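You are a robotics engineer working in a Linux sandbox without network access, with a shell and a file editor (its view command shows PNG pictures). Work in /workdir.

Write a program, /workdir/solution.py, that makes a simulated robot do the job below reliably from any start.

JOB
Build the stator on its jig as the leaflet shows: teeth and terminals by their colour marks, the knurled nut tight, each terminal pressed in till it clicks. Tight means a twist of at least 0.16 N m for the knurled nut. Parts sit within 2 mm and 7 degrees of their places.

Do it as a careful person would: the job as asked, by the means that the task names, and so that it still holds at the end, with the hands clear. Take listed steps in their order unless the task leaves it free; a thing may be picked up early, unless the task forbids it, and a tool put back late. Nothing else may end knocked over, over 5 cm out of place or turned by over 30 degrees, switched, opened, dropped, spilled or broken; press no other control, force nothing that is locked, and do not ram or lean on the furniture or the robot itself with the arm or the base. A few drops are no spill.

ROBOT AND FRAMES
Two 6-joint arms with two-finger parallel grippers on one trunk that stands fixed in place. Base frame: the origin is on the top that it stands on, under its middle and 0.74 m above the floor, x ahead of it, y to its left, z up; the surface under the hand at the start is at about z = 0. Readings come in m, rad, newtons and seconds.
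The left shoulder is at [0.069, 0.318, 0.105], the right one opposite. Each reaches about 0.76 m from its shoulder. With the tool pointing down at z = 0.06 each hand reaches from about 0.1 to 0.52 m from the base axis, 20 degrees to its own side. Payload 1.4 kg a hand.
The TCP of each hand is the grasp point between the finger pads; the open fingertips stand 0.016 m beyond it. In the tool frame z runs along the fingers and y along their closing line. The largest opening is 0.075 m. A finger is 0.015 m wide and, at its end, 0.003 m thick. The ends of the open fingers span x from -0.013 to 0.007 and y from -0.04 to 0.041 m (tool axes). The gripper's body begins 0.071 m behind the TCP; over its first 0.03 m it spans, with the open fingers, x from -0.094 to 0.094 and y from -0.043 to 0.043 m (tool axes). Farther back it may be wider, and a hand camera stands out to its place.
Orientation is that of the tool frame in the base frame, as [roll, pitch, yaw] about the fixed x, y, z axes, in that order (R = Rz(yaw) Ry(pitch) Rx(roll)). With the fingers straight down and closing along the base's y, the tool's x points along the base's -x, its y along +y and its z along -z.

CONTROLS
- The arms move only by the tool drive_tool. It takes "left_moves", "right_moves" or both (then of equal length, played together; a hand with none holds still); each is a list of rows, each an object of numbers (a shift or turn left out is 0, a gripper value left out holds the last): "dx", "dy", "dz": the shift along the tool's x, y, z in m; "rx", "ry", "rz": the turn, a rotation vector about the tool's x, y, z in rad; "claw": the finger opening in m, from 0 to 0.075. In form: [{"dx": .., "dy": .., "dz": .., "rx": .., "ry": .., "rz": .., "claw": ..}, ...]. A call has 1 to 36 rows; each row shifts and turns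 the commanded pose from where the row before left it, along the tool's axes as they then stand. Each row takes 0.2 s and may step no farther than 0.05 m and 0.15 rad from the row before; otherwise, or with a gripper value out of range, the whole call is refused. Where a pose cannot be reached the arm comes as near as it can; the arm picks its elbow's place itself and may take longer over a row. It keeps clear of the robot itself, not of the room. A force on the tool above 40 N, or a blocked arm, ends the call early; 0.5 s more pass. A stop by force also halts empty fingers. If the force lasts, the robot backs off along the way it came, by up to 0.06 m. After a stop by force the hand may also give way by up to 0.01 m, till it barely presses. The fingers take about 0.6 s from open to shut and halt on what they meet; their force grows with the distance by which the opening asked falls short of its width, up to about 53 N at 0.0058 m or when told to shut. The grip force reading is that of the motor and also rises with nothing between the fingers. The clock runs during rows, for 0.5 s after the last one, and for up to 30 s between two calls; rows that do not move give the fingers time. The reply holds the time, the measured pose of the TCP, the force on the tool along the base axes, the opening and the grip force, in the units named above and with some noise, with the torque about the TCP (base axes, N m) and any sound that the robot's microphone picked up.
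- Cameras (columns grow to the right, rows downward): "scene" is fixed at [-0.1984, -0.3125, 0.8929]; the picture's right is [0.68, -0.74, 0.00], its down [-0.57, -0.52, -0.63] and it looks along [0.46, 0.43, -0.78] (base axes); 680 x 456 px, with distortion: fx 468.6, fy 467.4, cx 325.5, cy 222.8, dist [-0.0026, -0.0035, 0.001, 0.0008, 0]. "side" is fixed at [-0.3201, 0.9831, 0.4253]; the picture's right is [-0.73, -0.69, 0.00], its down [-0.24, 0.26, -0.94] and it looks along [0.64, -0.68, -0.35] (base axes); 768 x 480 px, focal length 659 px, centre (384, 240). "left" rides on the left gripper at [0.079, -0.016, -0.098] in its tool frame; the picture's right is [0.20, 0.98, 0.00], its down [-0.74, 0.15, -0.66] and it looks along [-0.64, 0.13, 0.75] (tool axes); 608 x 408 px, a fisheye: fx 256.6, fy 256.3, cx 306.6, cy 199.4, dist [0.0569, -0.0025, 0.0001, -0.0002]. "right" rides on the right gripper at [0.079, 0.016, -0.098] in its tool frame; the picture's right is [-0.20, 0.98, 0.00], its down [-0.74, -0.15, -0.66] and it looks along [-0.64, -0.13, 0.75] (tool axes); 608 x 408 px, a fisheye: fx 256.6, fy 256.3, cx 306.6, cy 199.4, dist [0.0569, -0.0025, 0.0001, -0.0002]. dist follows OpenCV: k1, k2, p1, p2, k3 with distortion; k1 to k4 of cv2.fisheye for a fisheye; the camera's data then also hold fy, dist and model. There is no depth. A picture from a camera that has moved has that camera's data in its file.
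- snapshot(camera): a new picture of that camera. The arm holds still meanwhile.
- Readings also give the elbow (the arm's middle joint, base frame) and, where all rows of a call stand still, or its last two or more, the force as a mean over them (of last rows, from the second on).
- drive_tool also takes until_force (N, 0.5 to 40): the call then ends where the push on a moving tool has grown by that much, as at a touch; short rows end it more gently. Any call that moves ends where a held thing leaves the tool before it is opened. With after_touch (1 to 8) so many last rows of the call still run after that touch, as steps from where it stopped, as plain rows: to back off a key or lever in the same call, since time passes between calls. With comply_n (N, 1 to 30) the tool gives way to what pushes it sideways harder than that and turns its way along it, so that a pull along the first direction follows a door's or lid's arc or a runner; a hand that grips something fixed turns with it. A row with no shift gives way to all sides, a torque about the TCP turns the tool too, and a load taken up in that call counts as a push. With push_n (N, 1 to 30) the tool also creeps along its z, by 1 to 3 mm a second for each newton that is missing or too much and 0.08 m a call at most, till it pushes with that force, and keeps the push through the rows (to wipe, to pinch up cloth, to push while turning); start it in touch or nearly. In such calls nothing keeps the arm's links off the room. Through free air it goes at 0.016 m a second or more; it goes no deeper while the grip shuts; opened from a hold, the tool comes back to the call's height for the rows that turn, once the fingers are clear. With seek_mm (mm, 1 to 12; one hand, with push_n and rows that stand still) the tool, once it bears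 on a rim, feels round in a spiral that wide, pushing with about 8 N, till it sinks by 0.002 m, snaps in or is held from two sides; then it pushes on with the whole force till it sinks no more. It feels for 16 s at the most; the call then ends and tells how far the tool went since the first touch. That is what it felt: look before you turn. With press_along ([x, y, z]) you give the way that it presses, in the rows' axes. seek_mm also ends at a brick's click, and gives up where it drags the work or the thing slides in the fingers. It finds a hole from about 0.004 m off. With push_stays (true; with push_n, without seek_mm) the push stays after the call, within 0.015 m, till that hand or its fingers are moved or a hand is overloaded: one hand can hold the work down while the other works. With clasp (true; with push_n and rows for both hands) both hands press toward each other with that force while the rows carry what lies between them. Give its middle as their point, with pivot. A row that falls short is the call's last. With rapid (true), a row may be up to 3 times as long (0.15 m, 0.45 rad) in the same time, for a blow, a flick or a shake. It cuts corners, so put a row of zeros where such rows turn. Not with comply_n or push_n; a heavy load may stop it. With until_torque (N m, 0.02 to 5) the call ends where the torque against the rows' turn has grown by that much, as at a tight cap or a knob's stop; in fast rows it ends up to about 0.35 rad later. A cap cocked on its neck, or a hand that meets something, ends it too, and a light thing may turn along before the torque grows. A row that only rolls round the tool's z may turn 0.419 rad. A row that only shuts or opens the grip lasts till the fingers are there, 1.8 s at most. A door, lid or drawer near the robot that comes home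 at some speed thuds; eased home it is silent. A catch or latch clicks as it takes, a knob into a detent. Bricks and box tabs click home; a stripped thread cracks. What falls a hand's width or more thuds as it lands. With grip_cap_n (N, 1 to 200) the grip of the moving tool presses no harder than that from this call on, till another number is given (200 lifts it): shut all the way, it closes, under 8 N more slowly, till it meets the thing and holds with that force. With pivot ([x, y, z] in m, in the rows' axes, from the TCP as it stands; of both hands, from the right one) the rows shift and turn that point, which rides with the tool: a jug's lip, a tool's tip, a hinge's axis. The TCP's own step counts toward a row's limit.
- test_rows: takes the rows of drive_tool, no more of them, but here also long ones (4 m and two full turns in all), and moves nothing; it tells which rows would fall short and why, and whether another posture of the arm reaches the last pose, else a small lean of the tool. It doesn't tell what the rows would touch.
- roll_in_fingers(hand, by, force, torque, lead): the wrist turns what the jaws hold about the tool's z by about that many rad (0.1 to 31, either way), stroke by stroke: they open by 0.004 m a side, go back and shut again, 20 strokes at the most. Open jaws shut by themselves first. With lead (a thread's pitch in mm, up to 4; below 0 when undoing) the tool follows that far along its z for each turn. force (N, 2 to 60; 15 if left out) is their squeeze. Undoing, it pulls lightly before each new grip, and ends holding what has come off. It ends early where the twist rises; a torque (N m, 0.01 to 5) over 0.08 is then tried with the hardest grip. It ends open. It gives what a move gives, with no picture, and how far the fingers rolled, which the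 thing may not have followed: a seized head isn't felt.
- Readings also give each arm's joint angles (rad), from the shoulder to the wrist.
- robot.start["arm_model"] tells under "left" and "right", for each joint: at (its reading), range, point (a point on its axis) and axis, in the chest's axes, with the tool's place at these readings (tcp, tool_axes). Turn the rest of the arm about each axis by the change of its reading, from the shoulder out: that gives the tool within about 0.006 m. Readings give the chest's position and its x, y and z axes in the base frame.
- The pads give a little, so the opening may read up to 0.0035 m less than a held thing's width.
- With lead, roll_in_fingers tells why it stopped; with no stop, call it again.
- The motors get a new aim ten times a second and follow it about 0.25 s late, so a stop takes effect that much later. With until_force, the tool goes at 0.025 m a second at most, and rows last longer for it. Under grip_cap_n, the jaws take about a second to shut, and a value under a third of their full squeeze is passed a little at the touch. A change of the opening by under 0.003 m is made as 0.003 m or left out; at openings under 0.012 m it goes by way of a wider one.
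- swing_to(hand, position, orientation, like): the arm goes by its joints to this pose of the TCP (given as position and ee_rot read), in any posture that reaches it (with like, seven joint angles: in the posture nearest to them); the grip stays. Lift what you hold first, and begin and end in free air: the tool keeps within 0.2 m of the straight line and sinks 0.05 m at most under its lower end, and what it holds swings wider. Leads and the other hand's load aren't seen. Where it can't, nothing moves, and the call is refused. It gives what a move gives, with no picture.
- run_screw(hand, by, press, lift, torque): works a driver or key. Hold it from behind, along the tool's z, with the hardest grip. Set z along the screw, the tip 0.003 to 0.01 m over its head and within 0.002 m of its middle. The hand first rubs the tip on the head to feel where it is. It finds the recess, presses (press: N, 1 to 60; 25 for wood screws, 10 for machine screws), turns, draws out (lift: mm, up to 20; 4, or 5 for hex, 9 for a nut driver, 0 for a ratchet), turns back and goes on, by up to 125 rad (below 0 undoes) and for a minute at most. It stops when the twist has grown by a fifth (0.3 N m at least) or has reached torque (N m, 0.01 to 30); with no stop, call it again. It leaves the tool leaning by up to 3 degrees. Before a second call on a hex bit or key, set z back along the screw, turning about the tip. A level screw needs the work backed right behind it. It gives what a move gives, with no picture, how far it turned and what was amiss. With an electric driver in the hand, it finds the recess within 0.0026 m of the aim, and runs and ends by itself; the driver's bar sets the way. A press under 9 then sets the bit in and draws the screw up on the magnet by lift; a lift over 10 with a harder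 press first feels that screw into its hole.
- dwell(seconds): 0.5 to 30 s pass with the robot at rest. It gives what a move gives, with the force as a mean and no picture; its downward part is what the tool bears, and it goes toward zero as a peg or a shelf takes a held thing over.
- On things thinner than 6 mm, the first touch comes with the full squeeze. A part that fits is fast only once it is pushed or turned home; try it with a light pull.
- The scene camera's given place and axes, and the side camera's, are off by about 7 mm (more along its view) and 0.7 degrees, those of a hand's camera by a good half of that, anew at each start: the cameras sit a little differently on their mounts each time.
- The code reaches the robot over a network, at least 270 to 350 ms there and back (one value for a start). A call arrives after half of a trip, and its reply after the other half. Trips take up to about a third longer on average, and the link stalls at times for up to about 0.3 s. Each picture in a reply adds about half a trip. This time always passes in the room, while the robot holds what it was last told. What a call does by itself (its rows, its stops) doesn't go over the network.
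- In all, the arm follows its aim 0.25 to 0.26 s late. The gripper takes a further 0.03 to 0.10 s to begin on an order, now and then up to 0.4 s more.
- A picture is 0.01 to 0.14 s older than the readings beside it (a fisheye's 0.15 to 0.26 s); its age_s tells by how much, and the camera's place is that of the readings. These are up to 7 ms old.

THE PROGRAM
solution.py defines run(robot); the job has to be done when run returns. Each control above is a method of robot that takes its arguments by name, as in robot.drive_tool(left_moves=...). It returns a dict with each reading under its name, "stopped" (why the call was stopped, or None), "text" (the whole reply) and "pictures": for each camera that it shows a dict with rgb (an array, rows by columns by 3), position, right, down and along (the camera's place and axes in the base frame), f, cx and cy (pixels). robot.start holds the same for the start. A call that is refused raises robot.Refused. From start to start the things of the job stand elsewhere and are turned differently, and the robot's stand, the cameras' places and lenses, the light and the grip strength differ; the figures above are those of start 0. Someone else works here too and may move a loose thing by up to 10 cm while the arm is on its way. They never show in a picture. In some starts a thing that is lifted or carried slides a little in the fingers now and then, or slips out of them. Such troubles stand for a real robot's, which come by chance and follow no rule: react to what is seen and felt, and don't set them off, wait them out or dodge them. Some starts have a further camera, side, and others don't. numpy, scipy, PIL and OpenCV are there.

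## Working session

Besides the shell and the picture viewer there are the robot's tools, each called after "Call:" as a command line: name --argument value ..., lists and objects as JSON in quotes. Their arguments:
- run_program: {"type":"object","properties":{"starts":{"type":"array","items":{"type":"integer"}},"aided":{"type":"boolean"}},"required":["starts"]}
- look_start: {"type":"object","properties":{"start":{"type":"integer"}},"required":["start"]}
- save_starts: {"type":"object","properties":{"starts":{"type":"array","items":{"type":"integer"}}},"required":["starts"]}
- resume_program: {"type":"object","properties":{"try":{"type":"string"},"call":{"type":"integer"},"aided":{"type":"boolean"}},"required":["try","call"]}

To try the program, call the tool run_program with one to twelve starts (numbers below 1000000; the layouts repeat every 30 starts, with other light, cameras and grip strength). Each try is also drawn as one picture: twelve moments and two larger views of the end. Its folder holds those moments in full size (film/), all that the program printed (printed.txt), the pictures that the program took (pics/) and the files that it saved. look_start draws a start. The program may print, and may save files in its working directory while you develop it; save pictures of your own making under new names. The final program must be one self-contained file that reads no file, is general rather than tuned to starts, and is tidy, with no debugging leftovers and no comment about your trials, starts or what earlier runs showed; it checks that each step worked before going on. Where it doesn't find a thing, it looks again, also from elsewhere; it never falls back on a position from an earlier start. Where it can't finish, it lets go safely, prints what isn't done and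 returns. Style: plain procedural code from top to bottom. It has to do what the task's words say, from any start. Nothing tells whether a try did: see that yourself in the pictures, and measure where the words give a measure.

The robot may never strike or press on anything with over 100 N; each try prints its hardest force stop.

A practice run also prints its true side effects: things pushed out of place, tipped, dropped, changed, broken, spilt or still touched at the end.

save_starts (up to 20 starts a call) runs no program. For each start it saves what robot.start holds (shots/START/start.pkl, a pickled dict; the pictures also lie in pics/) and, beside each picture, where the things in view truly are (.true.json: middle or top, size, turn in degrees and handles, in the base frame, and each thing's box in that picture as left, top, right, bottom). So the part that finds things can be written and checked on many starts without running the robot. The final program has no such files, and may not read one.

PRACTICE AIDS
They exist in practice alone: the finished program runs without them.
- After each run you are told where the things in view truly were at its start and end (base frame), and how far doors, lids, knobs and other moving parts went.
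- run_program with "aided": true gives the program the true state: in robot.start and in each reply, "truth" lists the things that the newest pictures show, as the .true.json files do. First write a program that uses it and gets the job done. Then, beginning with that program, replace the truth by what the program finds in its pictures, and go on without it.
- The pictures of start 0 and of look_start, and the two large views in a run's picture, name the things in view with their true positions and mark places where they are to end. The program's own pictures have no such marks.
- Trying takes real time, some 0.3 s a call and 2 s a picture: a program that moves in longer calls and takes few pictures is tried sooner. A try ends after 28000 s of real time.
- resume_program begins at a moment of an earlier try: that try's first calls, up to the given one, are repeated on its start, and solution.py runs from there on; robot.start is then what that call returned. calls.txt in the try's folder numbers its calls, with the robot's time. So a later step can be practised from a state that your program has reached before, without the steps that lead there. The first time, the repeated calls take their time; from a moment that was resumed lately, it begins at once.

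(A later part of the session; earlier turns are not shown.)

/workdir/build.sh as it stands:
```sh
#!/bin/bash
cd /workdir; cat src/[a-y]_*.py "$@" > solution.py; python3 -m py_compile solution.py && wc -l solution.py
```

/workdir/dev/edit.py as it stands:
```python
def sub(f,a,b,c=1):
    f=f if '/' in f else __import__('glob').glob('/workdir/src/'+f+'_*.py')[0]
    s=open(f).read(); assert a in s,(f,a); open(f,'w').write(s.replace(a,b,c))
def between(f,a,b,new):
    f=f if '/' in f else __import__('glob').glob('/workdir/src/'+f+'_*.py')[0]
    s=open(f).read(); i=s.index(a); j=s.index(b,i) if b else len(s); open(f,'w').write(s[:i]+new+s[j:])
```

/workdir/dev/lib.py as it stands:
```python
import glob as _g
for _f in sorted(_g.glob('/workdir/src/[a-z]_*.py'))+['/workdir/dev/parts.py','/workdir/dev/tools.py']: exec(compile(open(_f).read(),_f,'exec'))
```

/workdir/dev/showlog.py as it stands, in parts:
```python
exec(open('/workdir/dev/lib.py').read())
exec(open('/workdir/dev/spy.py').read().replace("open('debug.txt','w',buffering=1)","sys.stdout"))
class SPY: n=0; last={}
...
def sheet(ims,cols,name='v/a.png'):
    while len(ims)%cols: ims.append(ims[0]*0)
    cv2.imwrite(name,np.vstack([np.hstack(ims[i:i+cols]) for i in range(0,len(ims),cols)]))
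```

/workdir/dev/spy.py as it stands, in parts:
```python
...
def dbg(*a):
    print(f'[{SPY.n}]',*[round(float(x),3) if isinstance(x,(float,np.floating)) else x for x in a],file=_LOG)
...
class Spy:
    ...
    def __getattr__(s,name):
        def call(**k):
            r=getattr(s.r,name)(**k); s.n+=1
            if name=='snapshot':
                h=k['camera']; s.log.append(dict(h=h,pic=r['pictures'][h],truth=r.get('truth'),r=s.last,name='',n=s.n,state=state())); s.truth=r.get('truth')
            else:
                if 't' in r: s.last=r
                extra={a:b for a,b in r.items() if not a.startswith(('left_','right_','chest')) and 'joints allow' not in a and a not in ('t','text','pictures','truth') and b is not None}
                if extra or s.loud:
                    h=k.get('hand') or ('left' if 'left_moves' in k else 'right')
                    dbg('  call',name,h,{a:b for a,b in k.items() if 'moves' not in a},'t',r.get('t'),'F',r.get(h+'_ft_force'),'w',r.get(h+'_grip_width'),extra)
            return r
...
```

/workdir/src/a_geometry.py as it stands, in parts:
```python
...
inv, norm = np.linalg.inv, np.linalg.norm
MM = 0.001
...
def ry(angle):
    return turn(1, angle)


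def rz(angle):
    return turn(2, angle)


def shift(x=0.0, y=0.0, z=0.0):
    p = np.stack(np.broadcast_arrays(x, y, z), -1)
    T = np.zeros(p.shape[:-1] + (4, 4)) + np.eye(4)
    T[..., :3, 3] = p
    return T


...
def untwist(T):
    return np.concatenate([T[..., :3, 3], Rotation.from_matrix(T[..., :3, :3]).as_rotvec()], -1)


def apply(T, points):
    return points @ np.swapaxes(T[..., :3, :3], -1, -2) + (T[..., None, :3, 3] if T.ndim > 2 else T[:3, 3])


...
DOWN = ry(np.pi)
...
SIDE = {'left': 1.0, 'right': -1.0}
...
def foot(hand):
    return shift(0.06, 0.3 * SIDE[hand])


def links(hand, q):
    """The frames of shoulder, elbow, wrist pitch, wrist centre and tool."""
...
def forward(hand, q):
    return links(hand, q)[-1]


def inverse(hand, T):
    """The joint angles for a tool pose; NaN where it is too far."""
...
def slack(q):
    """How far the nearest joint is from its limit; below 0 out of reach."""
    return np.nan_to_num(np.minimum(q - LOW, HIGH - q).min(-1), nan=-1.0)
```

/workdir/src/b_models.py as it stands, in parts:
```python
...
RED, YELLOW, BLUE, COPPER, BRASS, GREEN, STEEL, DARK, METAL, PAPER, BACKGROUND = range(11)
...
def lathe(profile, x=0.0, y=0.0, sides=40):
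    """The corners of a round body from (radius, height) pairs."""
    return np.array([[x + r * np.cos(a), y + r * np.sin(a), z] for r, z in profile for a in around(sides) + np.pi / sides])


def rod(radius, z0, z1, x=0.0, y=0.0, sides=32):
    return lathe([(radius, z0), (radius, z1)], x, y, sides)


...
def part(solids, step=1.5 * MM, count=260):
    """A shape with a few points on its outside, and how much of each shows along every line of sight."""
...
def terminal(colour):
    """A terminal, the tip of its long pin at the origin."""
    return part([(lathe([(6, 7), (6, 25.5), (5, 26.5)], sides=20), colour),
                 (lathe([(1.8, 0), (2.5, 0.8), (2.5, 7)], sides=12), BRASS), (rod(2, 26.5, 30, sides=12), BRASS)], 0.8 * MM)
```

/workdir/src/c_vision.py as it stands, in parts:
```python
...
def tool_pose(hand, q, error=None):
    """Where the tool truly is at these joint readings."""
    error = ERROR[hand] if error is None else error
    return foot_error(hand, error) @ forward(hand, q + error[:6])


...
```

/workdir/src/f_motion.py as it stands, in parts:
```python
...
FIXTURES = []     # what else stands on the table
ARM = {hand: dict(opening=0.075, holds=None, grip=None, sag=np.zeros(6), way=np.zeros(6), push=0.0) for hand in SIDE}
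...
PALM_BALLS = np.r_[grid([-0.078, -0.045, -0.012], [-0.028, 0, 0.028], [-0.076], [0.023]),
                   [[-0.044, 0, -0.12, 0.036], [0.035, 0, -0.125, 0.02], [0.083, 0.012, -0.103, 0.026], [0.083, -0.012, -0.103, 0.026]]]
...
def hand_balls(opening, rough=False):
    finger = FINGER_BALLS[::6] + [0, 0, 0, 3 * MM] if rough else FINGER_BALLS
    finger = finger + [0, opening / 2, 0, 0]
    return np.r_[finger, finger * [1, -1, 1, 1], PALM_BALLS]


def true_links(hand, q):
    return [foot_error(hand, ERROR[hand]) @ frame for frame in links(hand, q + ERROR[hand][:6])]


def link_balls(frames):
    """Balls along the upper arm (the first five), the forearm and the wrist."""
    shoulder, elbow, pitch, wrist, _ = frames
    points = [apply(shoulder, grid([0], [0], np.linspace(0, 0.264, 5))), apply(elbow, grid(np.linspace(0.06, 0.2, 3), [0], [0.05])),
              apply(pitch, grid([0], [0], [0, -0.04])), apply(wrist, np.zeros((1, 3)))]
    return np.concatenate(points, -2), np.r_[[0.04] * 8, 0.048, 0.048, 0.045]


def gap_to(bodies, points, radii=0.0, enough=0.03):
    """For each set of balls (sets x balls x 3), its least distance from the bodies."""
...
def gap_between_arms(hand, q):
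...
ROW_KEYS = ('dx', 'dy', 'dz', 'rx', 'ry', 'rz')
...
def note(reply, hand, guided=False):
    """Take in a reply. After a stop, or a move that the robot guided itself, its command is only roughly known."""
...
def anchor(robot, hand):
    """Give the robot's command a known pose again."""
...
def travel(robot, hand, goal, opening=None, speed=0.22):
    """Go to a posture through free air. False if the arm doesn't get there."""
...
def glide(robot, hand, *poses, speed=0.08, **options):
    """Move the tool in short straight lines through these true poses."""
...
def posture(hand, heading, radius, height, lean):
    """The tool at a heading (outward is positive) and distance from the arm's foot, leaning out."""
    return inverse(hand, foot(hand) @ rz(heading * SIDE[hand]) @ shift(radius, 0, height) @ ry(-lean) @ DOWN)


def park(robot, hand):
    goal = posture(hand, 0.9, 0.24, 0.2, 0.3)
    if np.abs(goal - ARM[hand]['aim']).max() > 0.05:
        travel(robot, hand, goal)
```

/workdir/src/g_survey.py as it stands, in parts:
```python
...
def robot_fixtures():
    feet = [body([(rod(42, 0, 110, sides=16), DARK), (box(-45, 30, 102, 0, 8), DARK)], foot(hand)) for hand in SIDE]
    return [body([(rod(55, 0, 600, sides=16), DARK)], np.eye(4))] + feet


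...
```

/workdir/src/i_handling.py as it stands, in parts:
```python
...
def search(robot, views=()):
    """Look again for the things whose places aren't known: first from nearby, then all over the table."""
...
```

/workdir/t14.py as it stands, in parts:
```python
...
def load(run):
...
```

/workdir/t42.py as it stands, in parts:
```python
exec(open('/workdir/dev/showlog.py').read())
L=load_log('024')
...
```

```bash
cd /workdir; grep -h "out of reach" runs/0[12]*/debug.txt | cut -c1-420 | head -30; grep -l test_rows dev/*.py; grep -h -m3 "fall short" runs/00*/printed.txt | cut -c1-600 | head
```

```text
[71]   call drive_tool left {} t 141.2 F [-0.3, 5.9, 7.5] w 0.025 {'left hand out of reach, approached as far as the arm can': "row 2 (row 2: the arm would meet the robot's body; short by 0.003 m and 0.0 rad)"}
[72]   call drive_tool left {} t 142.3 F [0.0, 3.8, 4.4] w 0.025 {'left hand out of reach, approached as far as the arm can': "row 1 (row 1: the arm would meet the robot's body; short by 0.006 m and 0.017 rad)"}
[73]   call drive_tool left {} t 143.4 F [0.4, 4.2, 5.1] w 0.025 {'left hand out of reach, approached as far as the arm can': "row 1 (row 1: the arm would meet the robot's body; short by 0.006 m and 0.017 rad)"}
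[76]   call drive_tool left {} t 146.7 F [-0.2, 3.7, 3.9] w 0.011 {'left hand out of reach, approached as far as the arm can': "row 1 (row 1: the arm would meet the robot's body; short by 0.005 m and 0.035 rad)"}
[661]   call drive_tool right {} t 1254.7 F [0.4, 0.7, 1.8] w 0.011 {'right hand out of reach, approached as far as the arm can': "row 1 (row 1: the arm would meet the robot's body; short by 0.005 m and 0.035 rad)"}
[662]   call drive_tool right {} t 1255.8 F [0.0, -0.1, 0.8] w 0.011 {'right hand out of reach, approached as far as the arm can': "row 1 (row 1: the arm would meet the robot's body; short by 0.005 m and 0.035 rad)"}
[710]   call drive_tool left {} t 1342.9 F [3.1, -10.6, 2.7] w 0.024 {'left hand out of reach, approached as far as the arm can': 'row 27 (row 27: the arm would meet the other arm; short by 0.01 m and 0.0 rad)'}
dev/e1.py
dev/e10.py
{'stopped': None, 'text': 'left hand would fall short: row 1 (row 1: joint 4 at its end (1 is at the shoulder); short by 0.481 m and 0.0 rad; no clear posture reaches the last pose from here)', 'left hand would fall short': 'row 1 (row 1: joint 4 at its end (1 is at the shoulder); short by 0.481 m and 0.0 rad; no clear posture reaches the last pose from here)', 'truth': [{'name': 'red wound tooth', 'centre': [0.349, 0.102, 0.031], 'size': [0.022, 0.026, 0.061], 'yaw': -34.0, 'tilt': 0, 'foot_top_z': [0.0, 0.061]}, {'name': 'red wound tooth', 'centre': [0.156, 0.506, 0.031], 'size': [0.022, 0.0
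```

```bash
cd /workdir; export OMP_NUM_THREADS=1; exec 2>&1; python3 - <<'E'
exec(open('/workdir/dev/edit.py').read())
import re
s=open('dev/spy.py').read().replace("a not in ('t','text','pictures','truth')","a not in ('t','text','pictures','truth','stops so far')"); open('dev/spy.py','w').write(s)
between('b',"    return part([(lathe([(6, 7)",None,"""    return part([(lathe([(6, 8.3), (6, 29.8), (5, 30.8)], sides=20), colour),
                 (lathe([(1.6, 0), (2.4, 0.8), (2.4, 8.3)], sides=12), BRASS), (rod(2.2, 30.8, 35.5, sides=12), BRASS)], 0.8 * MM)
""")
E
cat > dev/e15.py <<'E'
import re
def run(robot):
    robot=Spy(robot); rng=np.random.default_rng(0); out=[]
    FIXTURES[:]=robot_fixtures()
    for hand in SIDE: note(robot.start,hand,guided=True)
    for hand in SIDE:
        glide(robot,hand,tool_pose(hand,posture(hand,-ARM[hand]['aim'][0],0.24,0.19,0.2)),speed=0.15,opening=0.03)
    for hand in SIDE: park(robot,hand)
    hand='right'; travel(robot,hand,posture(hand,0.0,0.26,0.2,0.2)); anchor(robot,hand); q0=ARM[hand]['sent']
    for k in range(700):
        mode=k%7
        while True:
            if mode<3: p=foot(hand)@rz(rng.uniform(-1.9,1.9))@shift(rng.uniform(0.03,0.2),0,rng.uniform(0.0,0.1))
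            elif mode<6: p=rz(rng.uniform(-2,1.2))@shift(rng.uniform(0.04,0.2),0,rng.uniform(0.0,0.15))
            else: p=shift(rng.uniform(0.1,0.35),rng.uniform(0.15,0.4),rng.uniform(0,0.2))
            T=shift(*p[:3,3])@rz(rng.uniform(-4,4))@ry(rng.uniform(-0.7,1.05))@DOWN
            q=inverse(hand,T)
            if slack(q)>0.03: break
        mid=np.r_[q[0],q0[1:3]-[0.1,0],q[3:]] if mode<3 else q0
        path=np.r_[np.linspace(q0,mid,8),np.linspace(mid,q,30)[1:]] if mode<3 else q0+(q-q0)*(1-np.linspace(1,0,37)**1.7)[:,None]
        poses=forward(hand,path)
        rows=[dict(zip(ROW_KEYS,map(float,s))) for s in untwist(inv(poses[:-1])@poses[1:])]
        try: r=robot.r.test_rows(right_moves=rows)
        except robot.Refused as e: dbg('refused',e); continue
        out.append((mode,path,r['text']))
    pickle.dump((out,ARM['left']['sent']),open('probe.pkl','wb'))
E
./build.sh dev/spy.py dev/e15.py; tail -5 src/b_models.py
```

```text
1876 solution.py

def terminal(colour):
    """A terminal, the tip of its long pin at the origin."""
    return part([(lathe([(6, 8.3), (6, 29.8), (5, 30.8)], sides=20), colour),
                 (lathe([(1.6, 0), (2.4, 0.8), (2.4, 8.3)], sides=12), BRASS), (rod(2.2, 30.8, 35.5, sides=12), BRASS)], 0.8 * MM)
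```

Call:
run_program --starts '[2]'

```text
start 2: the program ran to its end; ended at 245 s after 708 calls; force stops 0; side effects: none; picture: runs/025_start2/film.png
truly, at the start (base frame, m): red wound tooth middle [0.06, -0.123, 0.031], turned -10.0 degrees; red wound tooth middle [0.368, 0.187, 0.031], turned -6.0 degrees; yellow wound tooth middle [0.406, -0.209, 0.031], turned 67.0 degrees; yellow wound tooth middle [0.134, 0.163, 0.031], turned 54.0 degrees; blue wound tooth middle [0.398, -0.113, 0.031], turned 127.0 degrees; blue wound tooth middle [0.144, 0.264, 0.031], turned -148.0 degrees; red wound tooth middle [0.371, 0.138, 0.031], turned -49.0 degrees; red wound tooth middle [0.133, -0.117, 0.031], turned 14.0 degrees; yellow wound tooth middle [0.389, 0.065, 0.031], turned 100.0 degrees; yellow wound tooth middle [0.454, -0.163, 0.031], turned 37.0 degrees; blue wound tooth middle [0.428, -0.056, 0.031], turned 51.0 degrees; blue wound tooth middle [0.395, -0.161, 0.031], turned -24.0 degrees; stator sleeve middle [0.358, 0.463, 0.015], turned -155.0 degrees; centring mandrel middle [0.405, 0.308, 0.041], turned -67.0 degrees; connection board middle [0.522, -0.323, 0.008], turned -111.0 degrees; knurled nut middle [0.354, -0.222, 0.01], turned -104.0 degrees
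truly, at the end (base frame, m): red wound tooth middle [0.06, -0.123, 0.031], turned -10.0 degrees; red wound tooth middle [0.368, 0.187, 0.031], turned -6.0 degrees; yellow wound tooth middle [0.406, -0.209, 0.031], turned 67.0 degrees; yellow wound tooth middle [0.134, 0.163, 0.031], turned 54.0 degrees; blue wound tooth middle [0.398, -0.113, 0.031], turned 127.0 degrees; blue wound tooth middle [0.144, 0.264, 0.031], turned -148.0 degrees; red wound tooth middle [0.371, 0.138, 0.031], turned -49.0 degrees; red wound tooth middle [0.133, -0.117, 0.031], turned 14.0 degrees; yellow wound tooth middle [0.389, 0.065, 0.031], turned 100.0 degrees; yellow wound tooth middle [0.454, -0.163, 0.031], turned 37.0 degrees; blue wound tooth middle [0.428, -0.056, 0.031], turned 51.0 degrees; blue wound tooth middle [0.395, -0.161, 0.031], turned -24.0 degrees; stator sleeve middle [0.358, 0.463, 0.015], turned -155.0 degrees; centring mandrel middle [0.405, 0.308, 0.041], turned -67.0 degrees; connection board middle [0.522, -0.323, 0.008], turned -111.0 degrees; knurled nut middle [0.354, -0.222, 0.01], turned -104.0 degrees
```

```bash
cd /workdir; export OMP_NUM_THREADS=1; cat > t43.py <<'E'
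exec(open('/workdir/dev/showlog.py').read())
import re,collections
out,ql=pickle.load(open('runs/025_start2/probe.pkl','rb'))
print(len(out)); 
for m,p,t in out[:14]: print(m,t[:330])
print(collections.Counter(re.sub(r'[\d.]+','N',t)[:150] for m,p,t in out).most_common(12))
E
python3 t43.py
```

```text
700
0 right hand would fall short: row 11, 12, 13, 14, 15, 16, 17, 18, 19, 20, 21, 22, 23, 24, 25, 26, 27, 28, 29, 30, 31, 32, 33, 34, 35, 36 (row 11: the arm would meet the robot's body; short by 0.015 m and 0.052 rad; no clear posture reaches the last pose from here)
1 every row is in reach
2 every row is in reach
3 right hand would fall short: row 28, 29, 30, 31, 32, 33, 34 (row 28: the arm would meet the robot's body; short by 0.008 m and 0.017 rad; no clear posture reaches the last pose from here)
4 every row is in reach
5 every row is in reach
6 right hand would fall short: row 32, 33, 34, 35 (row 32: the arm would meet the other arm; short by 0.006 m and 0.017 rad; no clear posture reaches the last pose from here; it does with the tool turned by [0.14, 0.192, 0.105] rad about the base axes)
0 right hand would fall short: row 36 (row 36: the arm would meet the robot's body; short by 0.007 m and 0.017 rad; no clear posture reaches the last pose from here; it does with the tool turned by [0.209, 0.035, 0.157] rad about the base axes)
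1 right hand would fall short: row 6, 7, 8, 9, 10, 11, 12, 13, 14, 15, 16, 17, 18, 19, 20, 21, 22, 23, 24, 25, 26, 27, 28, 29, 30, 31, 32, 33, 34, 35, 36 (row 6: the arm would meet the robot's body; short by 0.107 m and 0.349 rad; no clear posture reaches the last pose from here)
2 every row is in reach
3 every row is in reach
4 every row is in reach
5 right hand would fall short: row 32, 33, 34 (row 32: the arm would meet the robot's body; short by 0.005 m and 0.017 rad; no clear posture reaches the last pose from here; it does with the tool turned by [0.035, 0.244, 0.087] rad about the base axes)
6 every row is in reach
[('every row is in reach', 364), ("right hand would fall short: row N, N, N, N, N, N (row N: the arm would meet the robot's body; short by N m and N rad; no clear posture reaches the la", 35), ("right hand would fall short: row N, N, N, N (row N: the arm would meet the robot's body; short by N m and N rad; no clear posture reaches the last pos", 23), ("right hand would fall short: row N, N (row N: the arm would meet the robot's body; short by N m and N rad; no clear posture reaches the last pose from", 23), ("right hand would fall short: row N (row N: the arm would meet the robot's body; short by N m and N rad; no clear posture reaches the last pose from he", 21), ("right hand would fall short: row N, N, N (row N: the arm would meet the robot's body; short by N m and N rad; no clear posture reaches the last pose f", 21), ("right hand would fall short: row N, N, N, N, N (row N: the arm would meet the robot's body; short by N m and N rad; no clear posture reaches the last ", 21), ("right hand would fall short: row N, N, N, N, N, N, N (row N: the arm would meet the robot's body; short by N m and N rad; no clear posture reaches the", 20), ("right hand would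 fall short: row N, N, N, N, N, N, N, N, N, N, N, N (row N: the arm would meet the robot's body; short by N m and N rad; no clear post", 17), ("right hand would fall short: row N, N, N, N, N, N, N, N, N, N (row N: the arm would meet the robot's body; short by N m and N rad; no clear posture re", 17), ("right hand would fall short: row N, N, N, N, N, N, N, N (row N: the arm would meet the robot's body; short by N m and N rad; no clear posture reaches ", 15), ('right hand would fall short: row N, N, N, N, N, N, N, N, N, N, N, N, N, N, N, N, N, N, N, N, N, N, N, N, N, N, N, N, N, N (row N: the arm would meet t', 14)]
```

```bash
cd /workdir; export OMP_NUM_THREADS=1; cat > t43.py <<'E'
exec(open('/workdir/dev/showlog.py').read())
import re,collections
out,ql=pickle.load(open('runs/025_start2/probe.pkl','rb'))
Q=[];Y=[];first=[]
for m,p,t in out:
    bad=[] if 'short' not in t else [int(x) for x in re.search(r'row ([\d, ]+) \(',t).group(1).split(',')]
    why=0 if not bad else 1 if 'body' in t else 2 if 'other arm' in t else 3
    n=bad[0] if bad else 36
    for i in range(1,n+1):
        Q.append(p[i]); Y.append(why if i in bad else 0)
Q=np.array(Q);Y=np.array(Y); print(collections.Counter(Y))
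pickle.dump((Q,Y,ql),open('v/probe.pkl','wb'))
h='right'; F=robot_fixtures(); ARM['left']['aim']=ql
def parts(q):
    frames=true_links(h,q); balls=hand_balls(0.03,True); arm,ar=link_balls(frames)
    pts=np.concatenate([apply(frames[-1],balls[:,:3]),arm[:,5:]],1); radii=np.r_[balls[:,3],ar[5:]]
    palm=slice(-len(PALM_BALLS)-6,-6)
    own=(norm(pts[:,palm,None]-arm[:,None,:5],axis=-1)-radii[palm,None]-ar[:5]).min((1,2))
    return np.c_[gap_to(F[:1],pts,radii,0.1),gap_to(F[1:],pts,radii,0.1),own,gap_between_arms(h,q)]
G=np.concatenate([parts(Q[i:i+500]) for i in range(0,len(Q),500)])*1e3
for y in (1,2):
    g=G[Y==y]; k=g.argmin(1)
    for j in range(4):
        if (k==j).any(): print(y,['pole','foot','own','arms'][j],(k==j).sum(),np.percentile(g[k==j,j],[0,10,25,50,75,90,100]).round())
g=G[Y==0]
for j in range(4): print('ok',j,np.sort(g[:,j])[[0,3,10,30,100,300]].round())
T=forward(h,Q[Y==1]); g=G[Y==1]
for i in np.argsort(-g.min(1))[:25]: print(g[i].round(),Q[Y==1][i].round(2),T[i,:3,3].round(3),T[i,:3,2].round(2))
E
python3 t43.py
```

```text
Counter({np.int64(0): 21589, np.int64(1): 313, np.int64(2): 23})
1 pole 175 [-100.  -75.  -67.  -56.  -39.  -28.   11.]
1 foot 20 [-12.  -7.   1.   8.  15.  23.  29.]
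1 own 117 [-41. -24. -13.  -4.   6.  12.  30.]
1 arms 1 [-2. -2. -2. -2. -2. -2. -2.]
2 pole 19 [-35. -23. -16.  -9.  -6.  -1.  11.]
2 foot 2 [ 5.  6.  8. 11. 14. 16. 17.]
2 arms 2 [-21. -19. -16. -11.  -6.  -3.  -1.]
ok 0 [-93. -90. -84. -78. -72. -59.]
ok 1 [-17. -11.  -5.   2.  14.  23.]
ok 2 [-36. -32. -26. -15.  -5.   8.]
ok 3 [-9.  2.  8. 16. 34. 57.]
[100.  44.  30. 484.] [-1.82 -0.12  2.53  1.32  0.76  0.75] [ 0.178 -0.41   0.104] [ 0.79  0.19 -0.58]
[ 57.  29.  31. 355.] [ 2.22 -0.11  2.58  1.15  2.33 -0.77] [ 0.118 -0.152  0.073] [ 0.75  0.15 -0.65]
[ 76.  36.  29. 353.] [ 1.89 -0.5   2.7   0.99  2.46 -1.43] [ 0.174 -0.144  0.097] [ 0.75  0.21 -0.63]
[100.  25.  30. 439.] [-1.56 -0.3   2.66  0.98  1.01  1.14] [ 0.184 -0.397  0.039] [ 0.53  0.18 -0.83]
[ 57.  23.  37. 350.] [ 0.77 -0.24  2.66  0.97  0.88  1.09] [ 0.038 -0.132  0.051] [-0.58  0.33 -0.75]
[100.  36.  22. 417.] [-2.2  -0.5   2.68  1.03  0.94  1.31] [ 0.105 -0.462  0.064] [ 0.51 -0.3  -0.81]
[ 73.  19.  46. 359.] [0.8  0.01 2.57 0.95 0.99 0.77] [ 0.048 -0.145  0.024] [-0.61  0.16 -0.78]
[ 73.  22.  18. 372.] [ 0.61 -0.33  2.68  1.05  1.01  1.06] [ 0.057 -0.154  0.044] [-0.48  0.31 -0.82]
[100.  34.  17. 388.] [ 1.13 -0.5   2.66  1.04  1.93 -1.43] [ 0.198 -0.24   0.037] [ 0.3  -0.19 -0.93]
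[ 52.  27.  17. 354.] [ 1.55 -0.51  2.47  1.37  2.07  1.99] [ 0.106 -0.188  0.06 ] [ 0.47 -0.17 -0.86]
[100.  17.  32. 383.] [ 1.68 -0.81  2.3   1.49  1.78  1.  ] [ 0.05  -0.217  0.122] [ 0.19  0.18 -0.96]
[100.  29.  16. 368.] [-1.39 -0.62  2.51  1.22  1.66  1.41] [ 0.11  -0.412  0.057] [-0.08 -0.05 -1.  ]
[100.  15.  24. 422.] [ 0.31 -0.79  2.35  1.46  1.81  1.2 ] [ 0.145 -0.273  0.107] [ 0.18 -0.19 -0.96]
[100.  15.  14. 349.] [-1.83 -0.77  2.4   1.46  1.71  1.26] [ 0.056 -0.387  0.095] [-0.15 -0.01 -0.99]
[ 96.  14.  25. 416.] [ 0.75 -0.79  2.35  1.49  1.67  1.21] [ 0.103 -0.226  0.11 ] [ 0.13 -0.01 -0.99]
[ 75.  18.  14. 360.] [ 1.47 -0.49  2.61  1.05  1.46 -2.01] [ 0.096 -0.156  0.017] [-0.12 -0.02 -0.99]
[ 18.  35.  13. 326.] [ 1.8  -0.37  2.38  1.17  1.61 -0.53] [ 0.059 -0.171  0.064] [ 0.04 -0.02 -1.  ]
[ 89.  22.  13. 390.] [ 0.68 -0.52  2.52  1.26  1.21  0.9 ] [ 0.068 -0.177  0.075] [-0.31  0.2  -0.93]
[100.  13.  27. 334.] [-1.54 -0.8   2.34  1.45  1.75  1.02] [ 0.07  -0.387  0.111] [-0.18 -0.15 -0.97]
[100.  24.  12. 402.] [-1.04 -0.53  2.51  1.35  2.09  2.01] [ 0.075 -0.419  0.054] [-0.51 -0.11 -0.85]
[ 72.  12.  29. 374.] [ 1.82 -0.66  2.33  1.46  1.61 -0.68] [ 0.075 -0.216  0.11 ] [ 0.04  0.03 -1.  ]
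[ 59.  22.  12. 359.] [ 0.59 -0.6   2.73  1.    1.14  1.5 ] [ 0.091 -0.148  0.038] [-0.22  0.36 -0.91]
[ 63.  17.  12. 369.] [ 0.57 -0.65  2.76  0.97  1.15  1.42] [ 0.09  -0.152  0.032] [-0.18  0.37 -0.91]
[ 11.  31. 224.  39.] [1.42 0.92 0.96 1.12 2.   1.22] [0.166 0.192 0.008] [ 0.43  0.07 -0.9 ]
[100.  16.  11. 549.] [-1.62  0.49  2.12  1.41  1.33  0.15] [ 0.1   -0.414  0.041] [ 0.27  0.74 -0.62]
```

```bash
cd /workdir; export OMP_NUM_THREADS=1; cat > t44.py <<'E'
exec(open('/workdir/dev/showlog.py').read())
Q,Y,ql=pickle.load(open('v/probe.pkl','rb'))
keep=(Q[:,2]>1.9)&(Y<2); Q,Y=Q[keep],Y[keep]
h='right'; fr=links(h,Q); base=foot(h)@rz(-SIDE[h]*Q[:,0]); fr=[inv(base)@f for f in fr]
hand0=np.array([[-0.078,0.028,-0.076,0.023],[-0.045,0.028,-0.076,0.023],[-0.012,0.028,-0.076,0.023],[-0.044,0,-0.12,0.036],[0.035,0,-0.125,0.02],[0.083,0.012,-0.103,0.026],[0,0.02,0.0,0.012],[-0.044,0,-0.166,0.04]])
body0=np.array([0.04,0.0,0.04, 0.02,0.03,0.105,0.04, 0.042,0.06])
def gaps(x,idx):
    H=x[:hand0.size].reshape(-1,4); b=x[hand0.size:]
    H=np.r_[H,H*[1,-1,1,1]]
    P=apply(fr[4][idx],H[:,:3]); r=H[:,3]
    U=apply(inv(fr[0][idx]),P)
    upper=norm(np.stack([U[...,0]-b[1],U[...,1],U[...,2]-np.clip(U[...,2],0,0.264)],-1),axis=-1)-r-b[0]
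    motor=norm(np.stack([P[...,0]-b[3],np.abs(P[...,1])-np.minimum(np.abs(P[...,1]),b[4]),P[...,2]-b[5]],-1),axis=-1)-r-b[6]
    col=norm(np.stack([P[...,0],P[...,1],np.maximum(P[...,2]-b[8],0)],-1),axis=-1)-r-b[7]
    return np.stack([upper,motor,col],1)
x0=np.r_[hand0.ravel(),body0]
g=gaps(x0,np.arange(len(Q))).min((1,2)); idx=np.nonzero((g<0.045)|(Y==1))[0]; print(len(idx),Y[idx].sum())
def res(x):
    g=gaps(x,idx).min((1,2))*1e3
    return np.r_[np.where(Y[idx]==1,2*np.maximum(g+1,0),np.maximum(-g,0)),(x-x0)*100]
r=least_squares(res,x0,x_scale=0.01,loss='soft_l1',f_scale=3,max_nfev=60)
x=r.x; print((x[:hand0.size].reshape(-1,4)*1e3).round(),(x[hand0.size:]*1e3).round())
G=gaps(x,idx)*1e3; g=G.min((1,2))
print('bad',np.sort(g[Y[idx]==1])[::-1][[0,1,2,3,5,10,20,50]].round(1)); print('ok',np.sort(g[Y[idx]==0])[[0,1,2,3,5,10,20,50]].round(1))
import collections
print(collections.Counter((int(a),int(b)%len(hand0)) for a,b in zip(*np.unravel_index(G[Y[idx]==1].reshape(-1,3*16).argmin(1),(3,16)))))
E
time python3 t44.py
```

```text
1989 217
[[ -71.   14.  -85.    2.]
 [ -21.   93. -149.   60.]
 [ -27.    5. -139.    4.]
 [ -39.   -4. -158.    2.]
 [  63.  -37. -134.   37.]
 [ -31.   -0. -271.   27.]
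 [ -35.   22.  -62.    3.]
 [ -39.   -4. -192.    6.]] [  2. 161.  40.  16. -68. 121.  28.  27.  49.]
bad [32.1 17.2 16.4 10.6  8.4  6.   3.9  1.4]
ok [-27.8 -20.  -19.7 -13.8  -8.9  -6.8  -4.9  -3.5]
Counter({(0, 1): 84, (0, 2): 38, (0, 7): 35, (0, 3): 23, (0, 4): 13, (0, 5): 11, (1, 1): 6, (0, 6): 4, (2, 1): 3})
real	0m6.249s
user	0m6.103s
sys	0m0.040s
```

```bash
cd /workdir; export OMP_NUM_THREADS=1; cat > t45.py <<'E'
exec(open('/workdir/dev/showlog.py').read())
Q,Y,ql=pickle.load(open('v/probe.pkl','rb'))
h='right'; fr=links(h,Q); T=fr[4]
def panel(x,y,xr,yr,name):
    im=np.full((400,400,3),255,np.uint8)
    for c,col in ((0,(190,190,190)),(1,(0,0,255)),(2,(255,0,0))):
        for a,b in zip(x[Y==c],y[Y==c]): cv2.circle(im,(int((a-xr[0])/(xr[1]-xr[0])*400),int(400-(b-yr[0])/(yr[1]-yr[0])*400)),1 if c==0 else 2,col,-1)
    cv2.putText(im,f'{name} {xr} {yr}',(5,15),0,0.4,(0,0,0)); cv2.rectangle(im,(0,0),(399,399),(0,0,0)); return im
base=foot(h)@rz(-SIDE[h]*Q[:,0]); W=(inv(base)@fr[3])[:,:3,3]; U=(inv(fr[0])@fr[3])[:,:3,3]; P=(inv(fr[0])@fr[2])[:,:3,3]; TU=(inv(fr[0])@T)[:,:3,3]
sheet([panel(Q[:,2],Q[:,3],(1.5,3.1),(0,1.6),'q3 q4'),panel(T[:,0,3],T[:,1,3],(-0.2,0.4),(-0.55,0.35),'tcp'),panel(W[:,0],W[:,2],(0,0.3),(0.05,0.35),'wrist r z'),
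 panel(U[:,0],U[:,2],(0,0.3),(-0.05,0.25),'wrist in upper'),panel(Q[:,2]+0.5*Q[:,3],Q[:,5],(2,3.8),(-2.1,2.1),'q3+q4/2 q6'),panel(Q[:,2]+0.5*Q[:,3],Q[:,4],(2,3.8),(0,3.1),'q3+q4/2 q5')],3)
E
python3 t45.py
```

```text
(no output)
```

View /workdir/v/a.png

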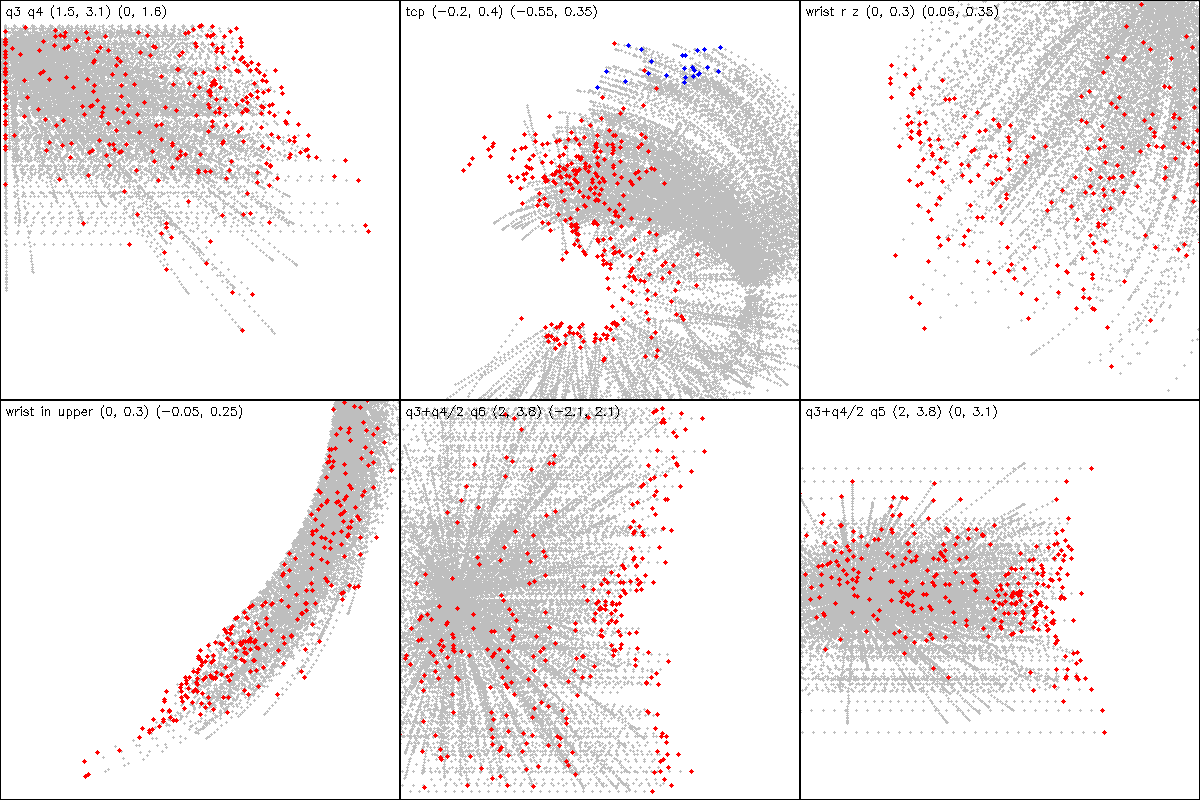

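```bash
cd /workdir; export OMP_NUM_THREADS=1; cat > t44.py <<'E'
exec(open('/workdir/dev/showlog.py').read())
import collections
Q0,Y0,ql=pickle.load(open('v/probe.pkl','rb'))
h='right'; F=robot_fixtures()
def pole_pts(q):
    frames=true_links(h,q); balls=hand_balls(0.03,True); arm,ar=link_balls(frames)
    return np.concatenate([apply(frames[-1],balls[:,:3]),arm[:,5:]],1),np.r_[balls[:,3],ar[5:]]
pts,rad=pole_pts(Q0); pg=(norm(pts[...,:2],axis=-1)-rad).min(1)
fold=Q0[:,2]+0.5*Q0[:,3]
m=(Y0==1)&(fold<2.75)&(pg<0.07); k=(norm(pts[m][...,:2],axis=-1)-rad).argmin(1)
print('pole fails: distance from axis',np.percentile(pg[m]*1e3,[0,10,25,50,75,90,100]).round()); 
near=pts[m][np.arange(m.sum()),k]; print(np.c_[near,rad[k]][np.argsort(-pg[m])[:12]].round(3))
ok=(Y0==0)&(pg<0.0); k=(norm(pts[ok][...,:2],axis=-1)-rad).argmin(1); near=pts[ok][np.arange(ok.sum()),k]; print(ok.sum(),np.c_[near,rad[k]][np.argsort(pg[ok])[:60:6]].round(3))
keep=(fold>2.6)&(Y0<2)&(pg>0.05); Q,Y=Q0[keep],Y0[keep]
fr=links(h,Q); base=foot(h)@rz(-SIDE[h]*Q[:,0]); fr=[inv(base)@f for f in fr]
hand0=np.array([[-0.078,0.028,-0.076,0.023],[-0.012,0.028,-0.076,0.023],[-0.044,0,-0.12,0.036],[0.035,0,-0.125,0.02],[0.083,0.012,-0.103,0.026],[0,0.02,0.0,0.012],[-0.044,0,-0.166,0.04]])
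body0=np.array([0.04,0.0,0.0, 0.02,0.03,0.105,0.04, 0.042,0.06])
def gaps(x,idx):
    H=x[:hand0.size].reshape(-1,4); b=x[hand0.size:]
    H=np.r_[H,H*[1,-1,1,1]]
    P=apply(fr[4][idx],H[:,:3]); r=H[:,3]
    U=apply(inv(fr[0][idx]),P)
    upper=norm(np.stack([U[...,0]-b[1],U[...,1],U[...,2]-np.clip(U[...,2],0,0.264)],-1),axis=-1)-r-b[0]
    motor=norm(np.stack([P[...,0]-b[3],np.abs(P[...,1])-np.minimum(np.abs(P[...,1]),b[4]),P[...,2]-b[5]],-1),axis=-1)-r-b[6]
    col=norm(np.stack([P[...,0],P[...,1],np.maximum(P[...,2]-b[8],0)],-1),axis=-1)-r-b[7]
    return np.stack([upper,motor,col],1)
x0=np.r_[hand0.ravel(),body0]
g=gaps(x0,np.arange(len(Q))).min((1,2)); idx=np.nonzero((g<0.045)|(Y==1))[0]; print(len(idx),Y[idx].sum())
def res(x):
    g=gaps(x,idx).min((1,2))*1e3
    return np.r_[np.where(Y[idx]==1,2*np.maximum(g+1,0),np.maximum(-g,0)),(x-x0)*300]
r=least_squares(res,x0,x_scale=0.01,loss='soft_l1',f_scale=5,max_nfev=60)
x=r.x; print((x[:hand0.size].reshape(-1,4)*1e3).round(),(x[hand0.size:]*1e3).round())
G=gaps(x,idx)*1e3; g=G.min((1,2))
print('bad',np.sort(g[Y[idx]==1])[::-1][[0,1,2,3,5,10,20,50]].round(1)); print('ok',np.sort(g[Y[idx]==0])[[0,1,2,3,5,10,20,50]].round(1))
print(collections.Counter((int(a),int(b)%len(hand0)) for a,b in zip(*np.unravel_index(G[Y[idx]==1].reshape(Y[idx].sum(),-1).argmin(1),(3,2*len(hand0))))))
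E
time python3 t44.py
```

```text
pole fails: distance from axis [-46. -22. -15.  -5.  12.  20.  65.]
[[ 0.105 -0.002  0.296  0.04 ]
 [-0.069 -0.037  0.318  0.023]
 [-0.016 -0.07   0.171  0.023]
 [ 0.039 -0.054  0.189  0.026]
 [ 0.051 -0.072  0.138  0.048]
 [ 0.048 -0.032  0.084  0.023]
 [-0.017 -0.029  0.232  0.003]
 [-0.044 -0.028  0.318  0.023]
 [ 0.037 -0.036  0.1    0.023]
 [ 0.067 -0.012  0.279  0.04 ]
 [ 0.022  0.048  0.155  0.026]
 [ 0.043  0.016  0.12   0.023]]
369 [[ 0.004 -0.008  0.314  0.048]
 [ 0.014 -0.004  0.288  0.048]
 [-0.005  0.011  0.299  0.04 ]
 [ 0.009 -0.016  0.341  0.045]
 [-0.008 -0.007  0.385  0.036]
 [ 0.02   0.012  0.274  0.048]
 [-0.009 -0.019  0.362  0.045]
 [ 0.    -0.     0.223  0.023]
 [-0.009 -0.021  0.418  0.045]
 [-0.009 -0.022  0.335  0.045]]
1817 138
[[ -77.   14.  -93.   29.]
 [ -17.   59. -117.   14.]
 [ -41.   -7. -115.   37.]
 [  36.    0. -126.   17.]
 [  65.   11. -121.   16.]
 [  -8.   14.  -19.   12.]
 [ -39.   -0. -163.   24.]] [ 25.  34.  -0.  56.  66. 167.  -2.  42.  60.]
bad [21.5 11.9 11.7 11.1  9.9  9.2  4.4 -1.2]
ok [-22.8 -21.7 -19.3 -19.  -18.4 -14.6 -11.8  -4.6]
Counter({(0, 4): 56, (0, 1): 21, (1, 4): 14, (0, 0): 11, (0, 5): 10, (1, 1): 9, (1, 0): 6, (0, 2): 5, (0, 6): 3, (1, 3): 2, (0, 3): 1})
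real	0m4.690s
user	0m4.393s
sys	0m0.124s
```

```bash
cd /workdir; export OMP_NUM_THREADS=1; cat > t46.py <<'E'
exec(open('/workdir/dev/showlog.py').read())
Q0,Y0,ql=pickle.load(open('v/probe.pkl','rb'))
h='right'
def pole_pts(q):
    frames=true_links(h,q); balls=hand_balls(0.03,True); arm,ar=link_balls(frames)
    return np.concatenate([apply(frames[-1],balls[:,:3]),arm[:,5:]],1),np.r_[balls[:,3],ar[5:]]
pts,rad=pole_pts(Q0); pg=(norm(pts[...,:2],axis=-1)-rad).min(1)
fold=Q0[:,2]+0.5*Q0[:,3]
keep=(fold>2.6)&(Y0<2)&(pg>0.04); Q,Y=Q0[keep],Y0[keep]
w=Q[:,4]-np.pi/2
def tryit(cols,names):
    X=np.stack([np.ones(len(Q))]+cols,1)
    def res(x):
        g=(Q[:,2]+X@x)*100
        return np.where(Y==1,2*np.maximum(1-g,0),np.maximum(g,0))
    r=least_squares(res,np.r_[-3,0.5,np.zeros(len(cols)-1)],loss='soft_l1',f_scale=3); g=Q[:,2]+X@r.x
    print(names,r.x.round(2),round(r.cost)); print('  bad',np.sort(g[Y==1])[[0,1,2,3,5,10,20,50]].round(2),'ok',np.sort(g[Y==0])[::-1][[0,1,2,3,5,10,20,50]].round(2))
    return g
tryit([Q[:,3],np.cos(Q[:,5])],'q4 cos6')
tryit([Q[:,3],np.cos(Q[:,5]),w*w,w*np.sin(Q[:,5])],'q4 cos6 w2 wsin6')
tryit([Q[:,3],np.cos(Q[:,5]),w*w,w*np.sin(Q[:,5]),Q[:,1]],'q4 cos6 w2 wsin6 q2')
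g=tryit([Q[:,3],np.cos(Q[:,5]),np.cos(2*Q[:,5]),w*w,w*np.sin(Q[:,5]),Q[:,1],np.sin(Q[:,5]),w,w*np.cos(Q[:,5])],'q4 cos6 cos12 w2 wsin6 q2 sin6 w wcos')
tryit([Q[:,3],np.exp(-Q[:,5]**2),Q[:,1]],'q4 exp6 q2')
for i in np.nonzero(Y==1)[0][np.argsort(g[Y==1])[:8]]: print(g[i].round(2),Q[i].round(2),forward(h,Q[i])[:3,3].round(3))
E
time python3 t46.py
```

```text
q4 cos6 [-3.2   0.53  0.18] 3847
  bad [-0.45 -0.36 -0.18 -0.15 -0.12 -0.1  -0.07 -0.01] ok [0.2  0.17 0.16 0.15 0.15 0.12 0.1  0.06]
q4 cos6 w2 wsin6 [-3.03  0.43  0.15 -0.2   0.03] 3168
  bad [-0.46 -0.32 -0.19 -0.17 -0.09 -0.08 -0.05 -0.  ] ok [0.18 0.18 0.14 0.14 0.14 0.11 0.09 0.05]
q4 cos6 w2 wsin6 q2 [-2.97  0.42  0.12 -0.2   0.06  0.07] 2980
  bad [-0.42 -0.29 -0.18 -0.12 -0.1  -0.08 -0.05 -0.  ] ok [0.18 0.15 0.15 0.15 0.14 0.11 0.08 0.05]
q4 cos6 cos12 w2 wsin6 q2 sin6 w wcos [-2.92  0.4   0.03  0.08 -0.16  0.04  0.03 -0.02  0.04 -0.1 ] 2465
  bad [-0.4  -0.33 -0.21 -0.11 -0.07 -0.06 -0.04  0.01] ok [0.17 0.17 0.17 0.14 0.13 0.1  0.09 0.05]
q4 exp6 q2 [-3.21  0.51  0.25 -0.01] 3162
  bad [-0.45 -0.39 -0.21 -0.13 -0.09 -0.07 -0.05 -0.01] ok [0.19 0.17 0.15 0.15 0.14 0.12 0.1  0.06]
-0.4 [ 1.61  0.14  2.51  0.42  2.33 -1.45] [ 0.197 -0.063  0.014]
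-0.33 [ 1.84 -0.24  2.16  1.17  1.36 -1.25] [ 0.01  -0.101  0.088]
-0.21 [ 1.81 -0.18  2.29  1.14  1.98 -0.8 ] [ 0.114 -0.121  0.081]
-0.11 [-1.62  0.49  2.12  1.41  1.33  0.15] [ 0.1   -0.414  0.041]
-0.08 [ 1.68 -0.81  2.3   1.49  1.78  1.  ] [ 0.05  -0.217  0.122]
-0.07 [ 1.62 -0.42  2.33  1.07  1.54 -0.21] [ 0.056 -0.142  0.076]
-0.07 [ 1.94 -0.62  2.47  0.74  1.57 -0.01] [-0.016 -0.108  0.082]
-0.06 [ 0.31 -0.79  2.35  1.46  1.81  1.2 ] [ 0.145 -0.273  0.107]
real	0m0.717s
user	0m0.464s
sys	0m0.125s
```

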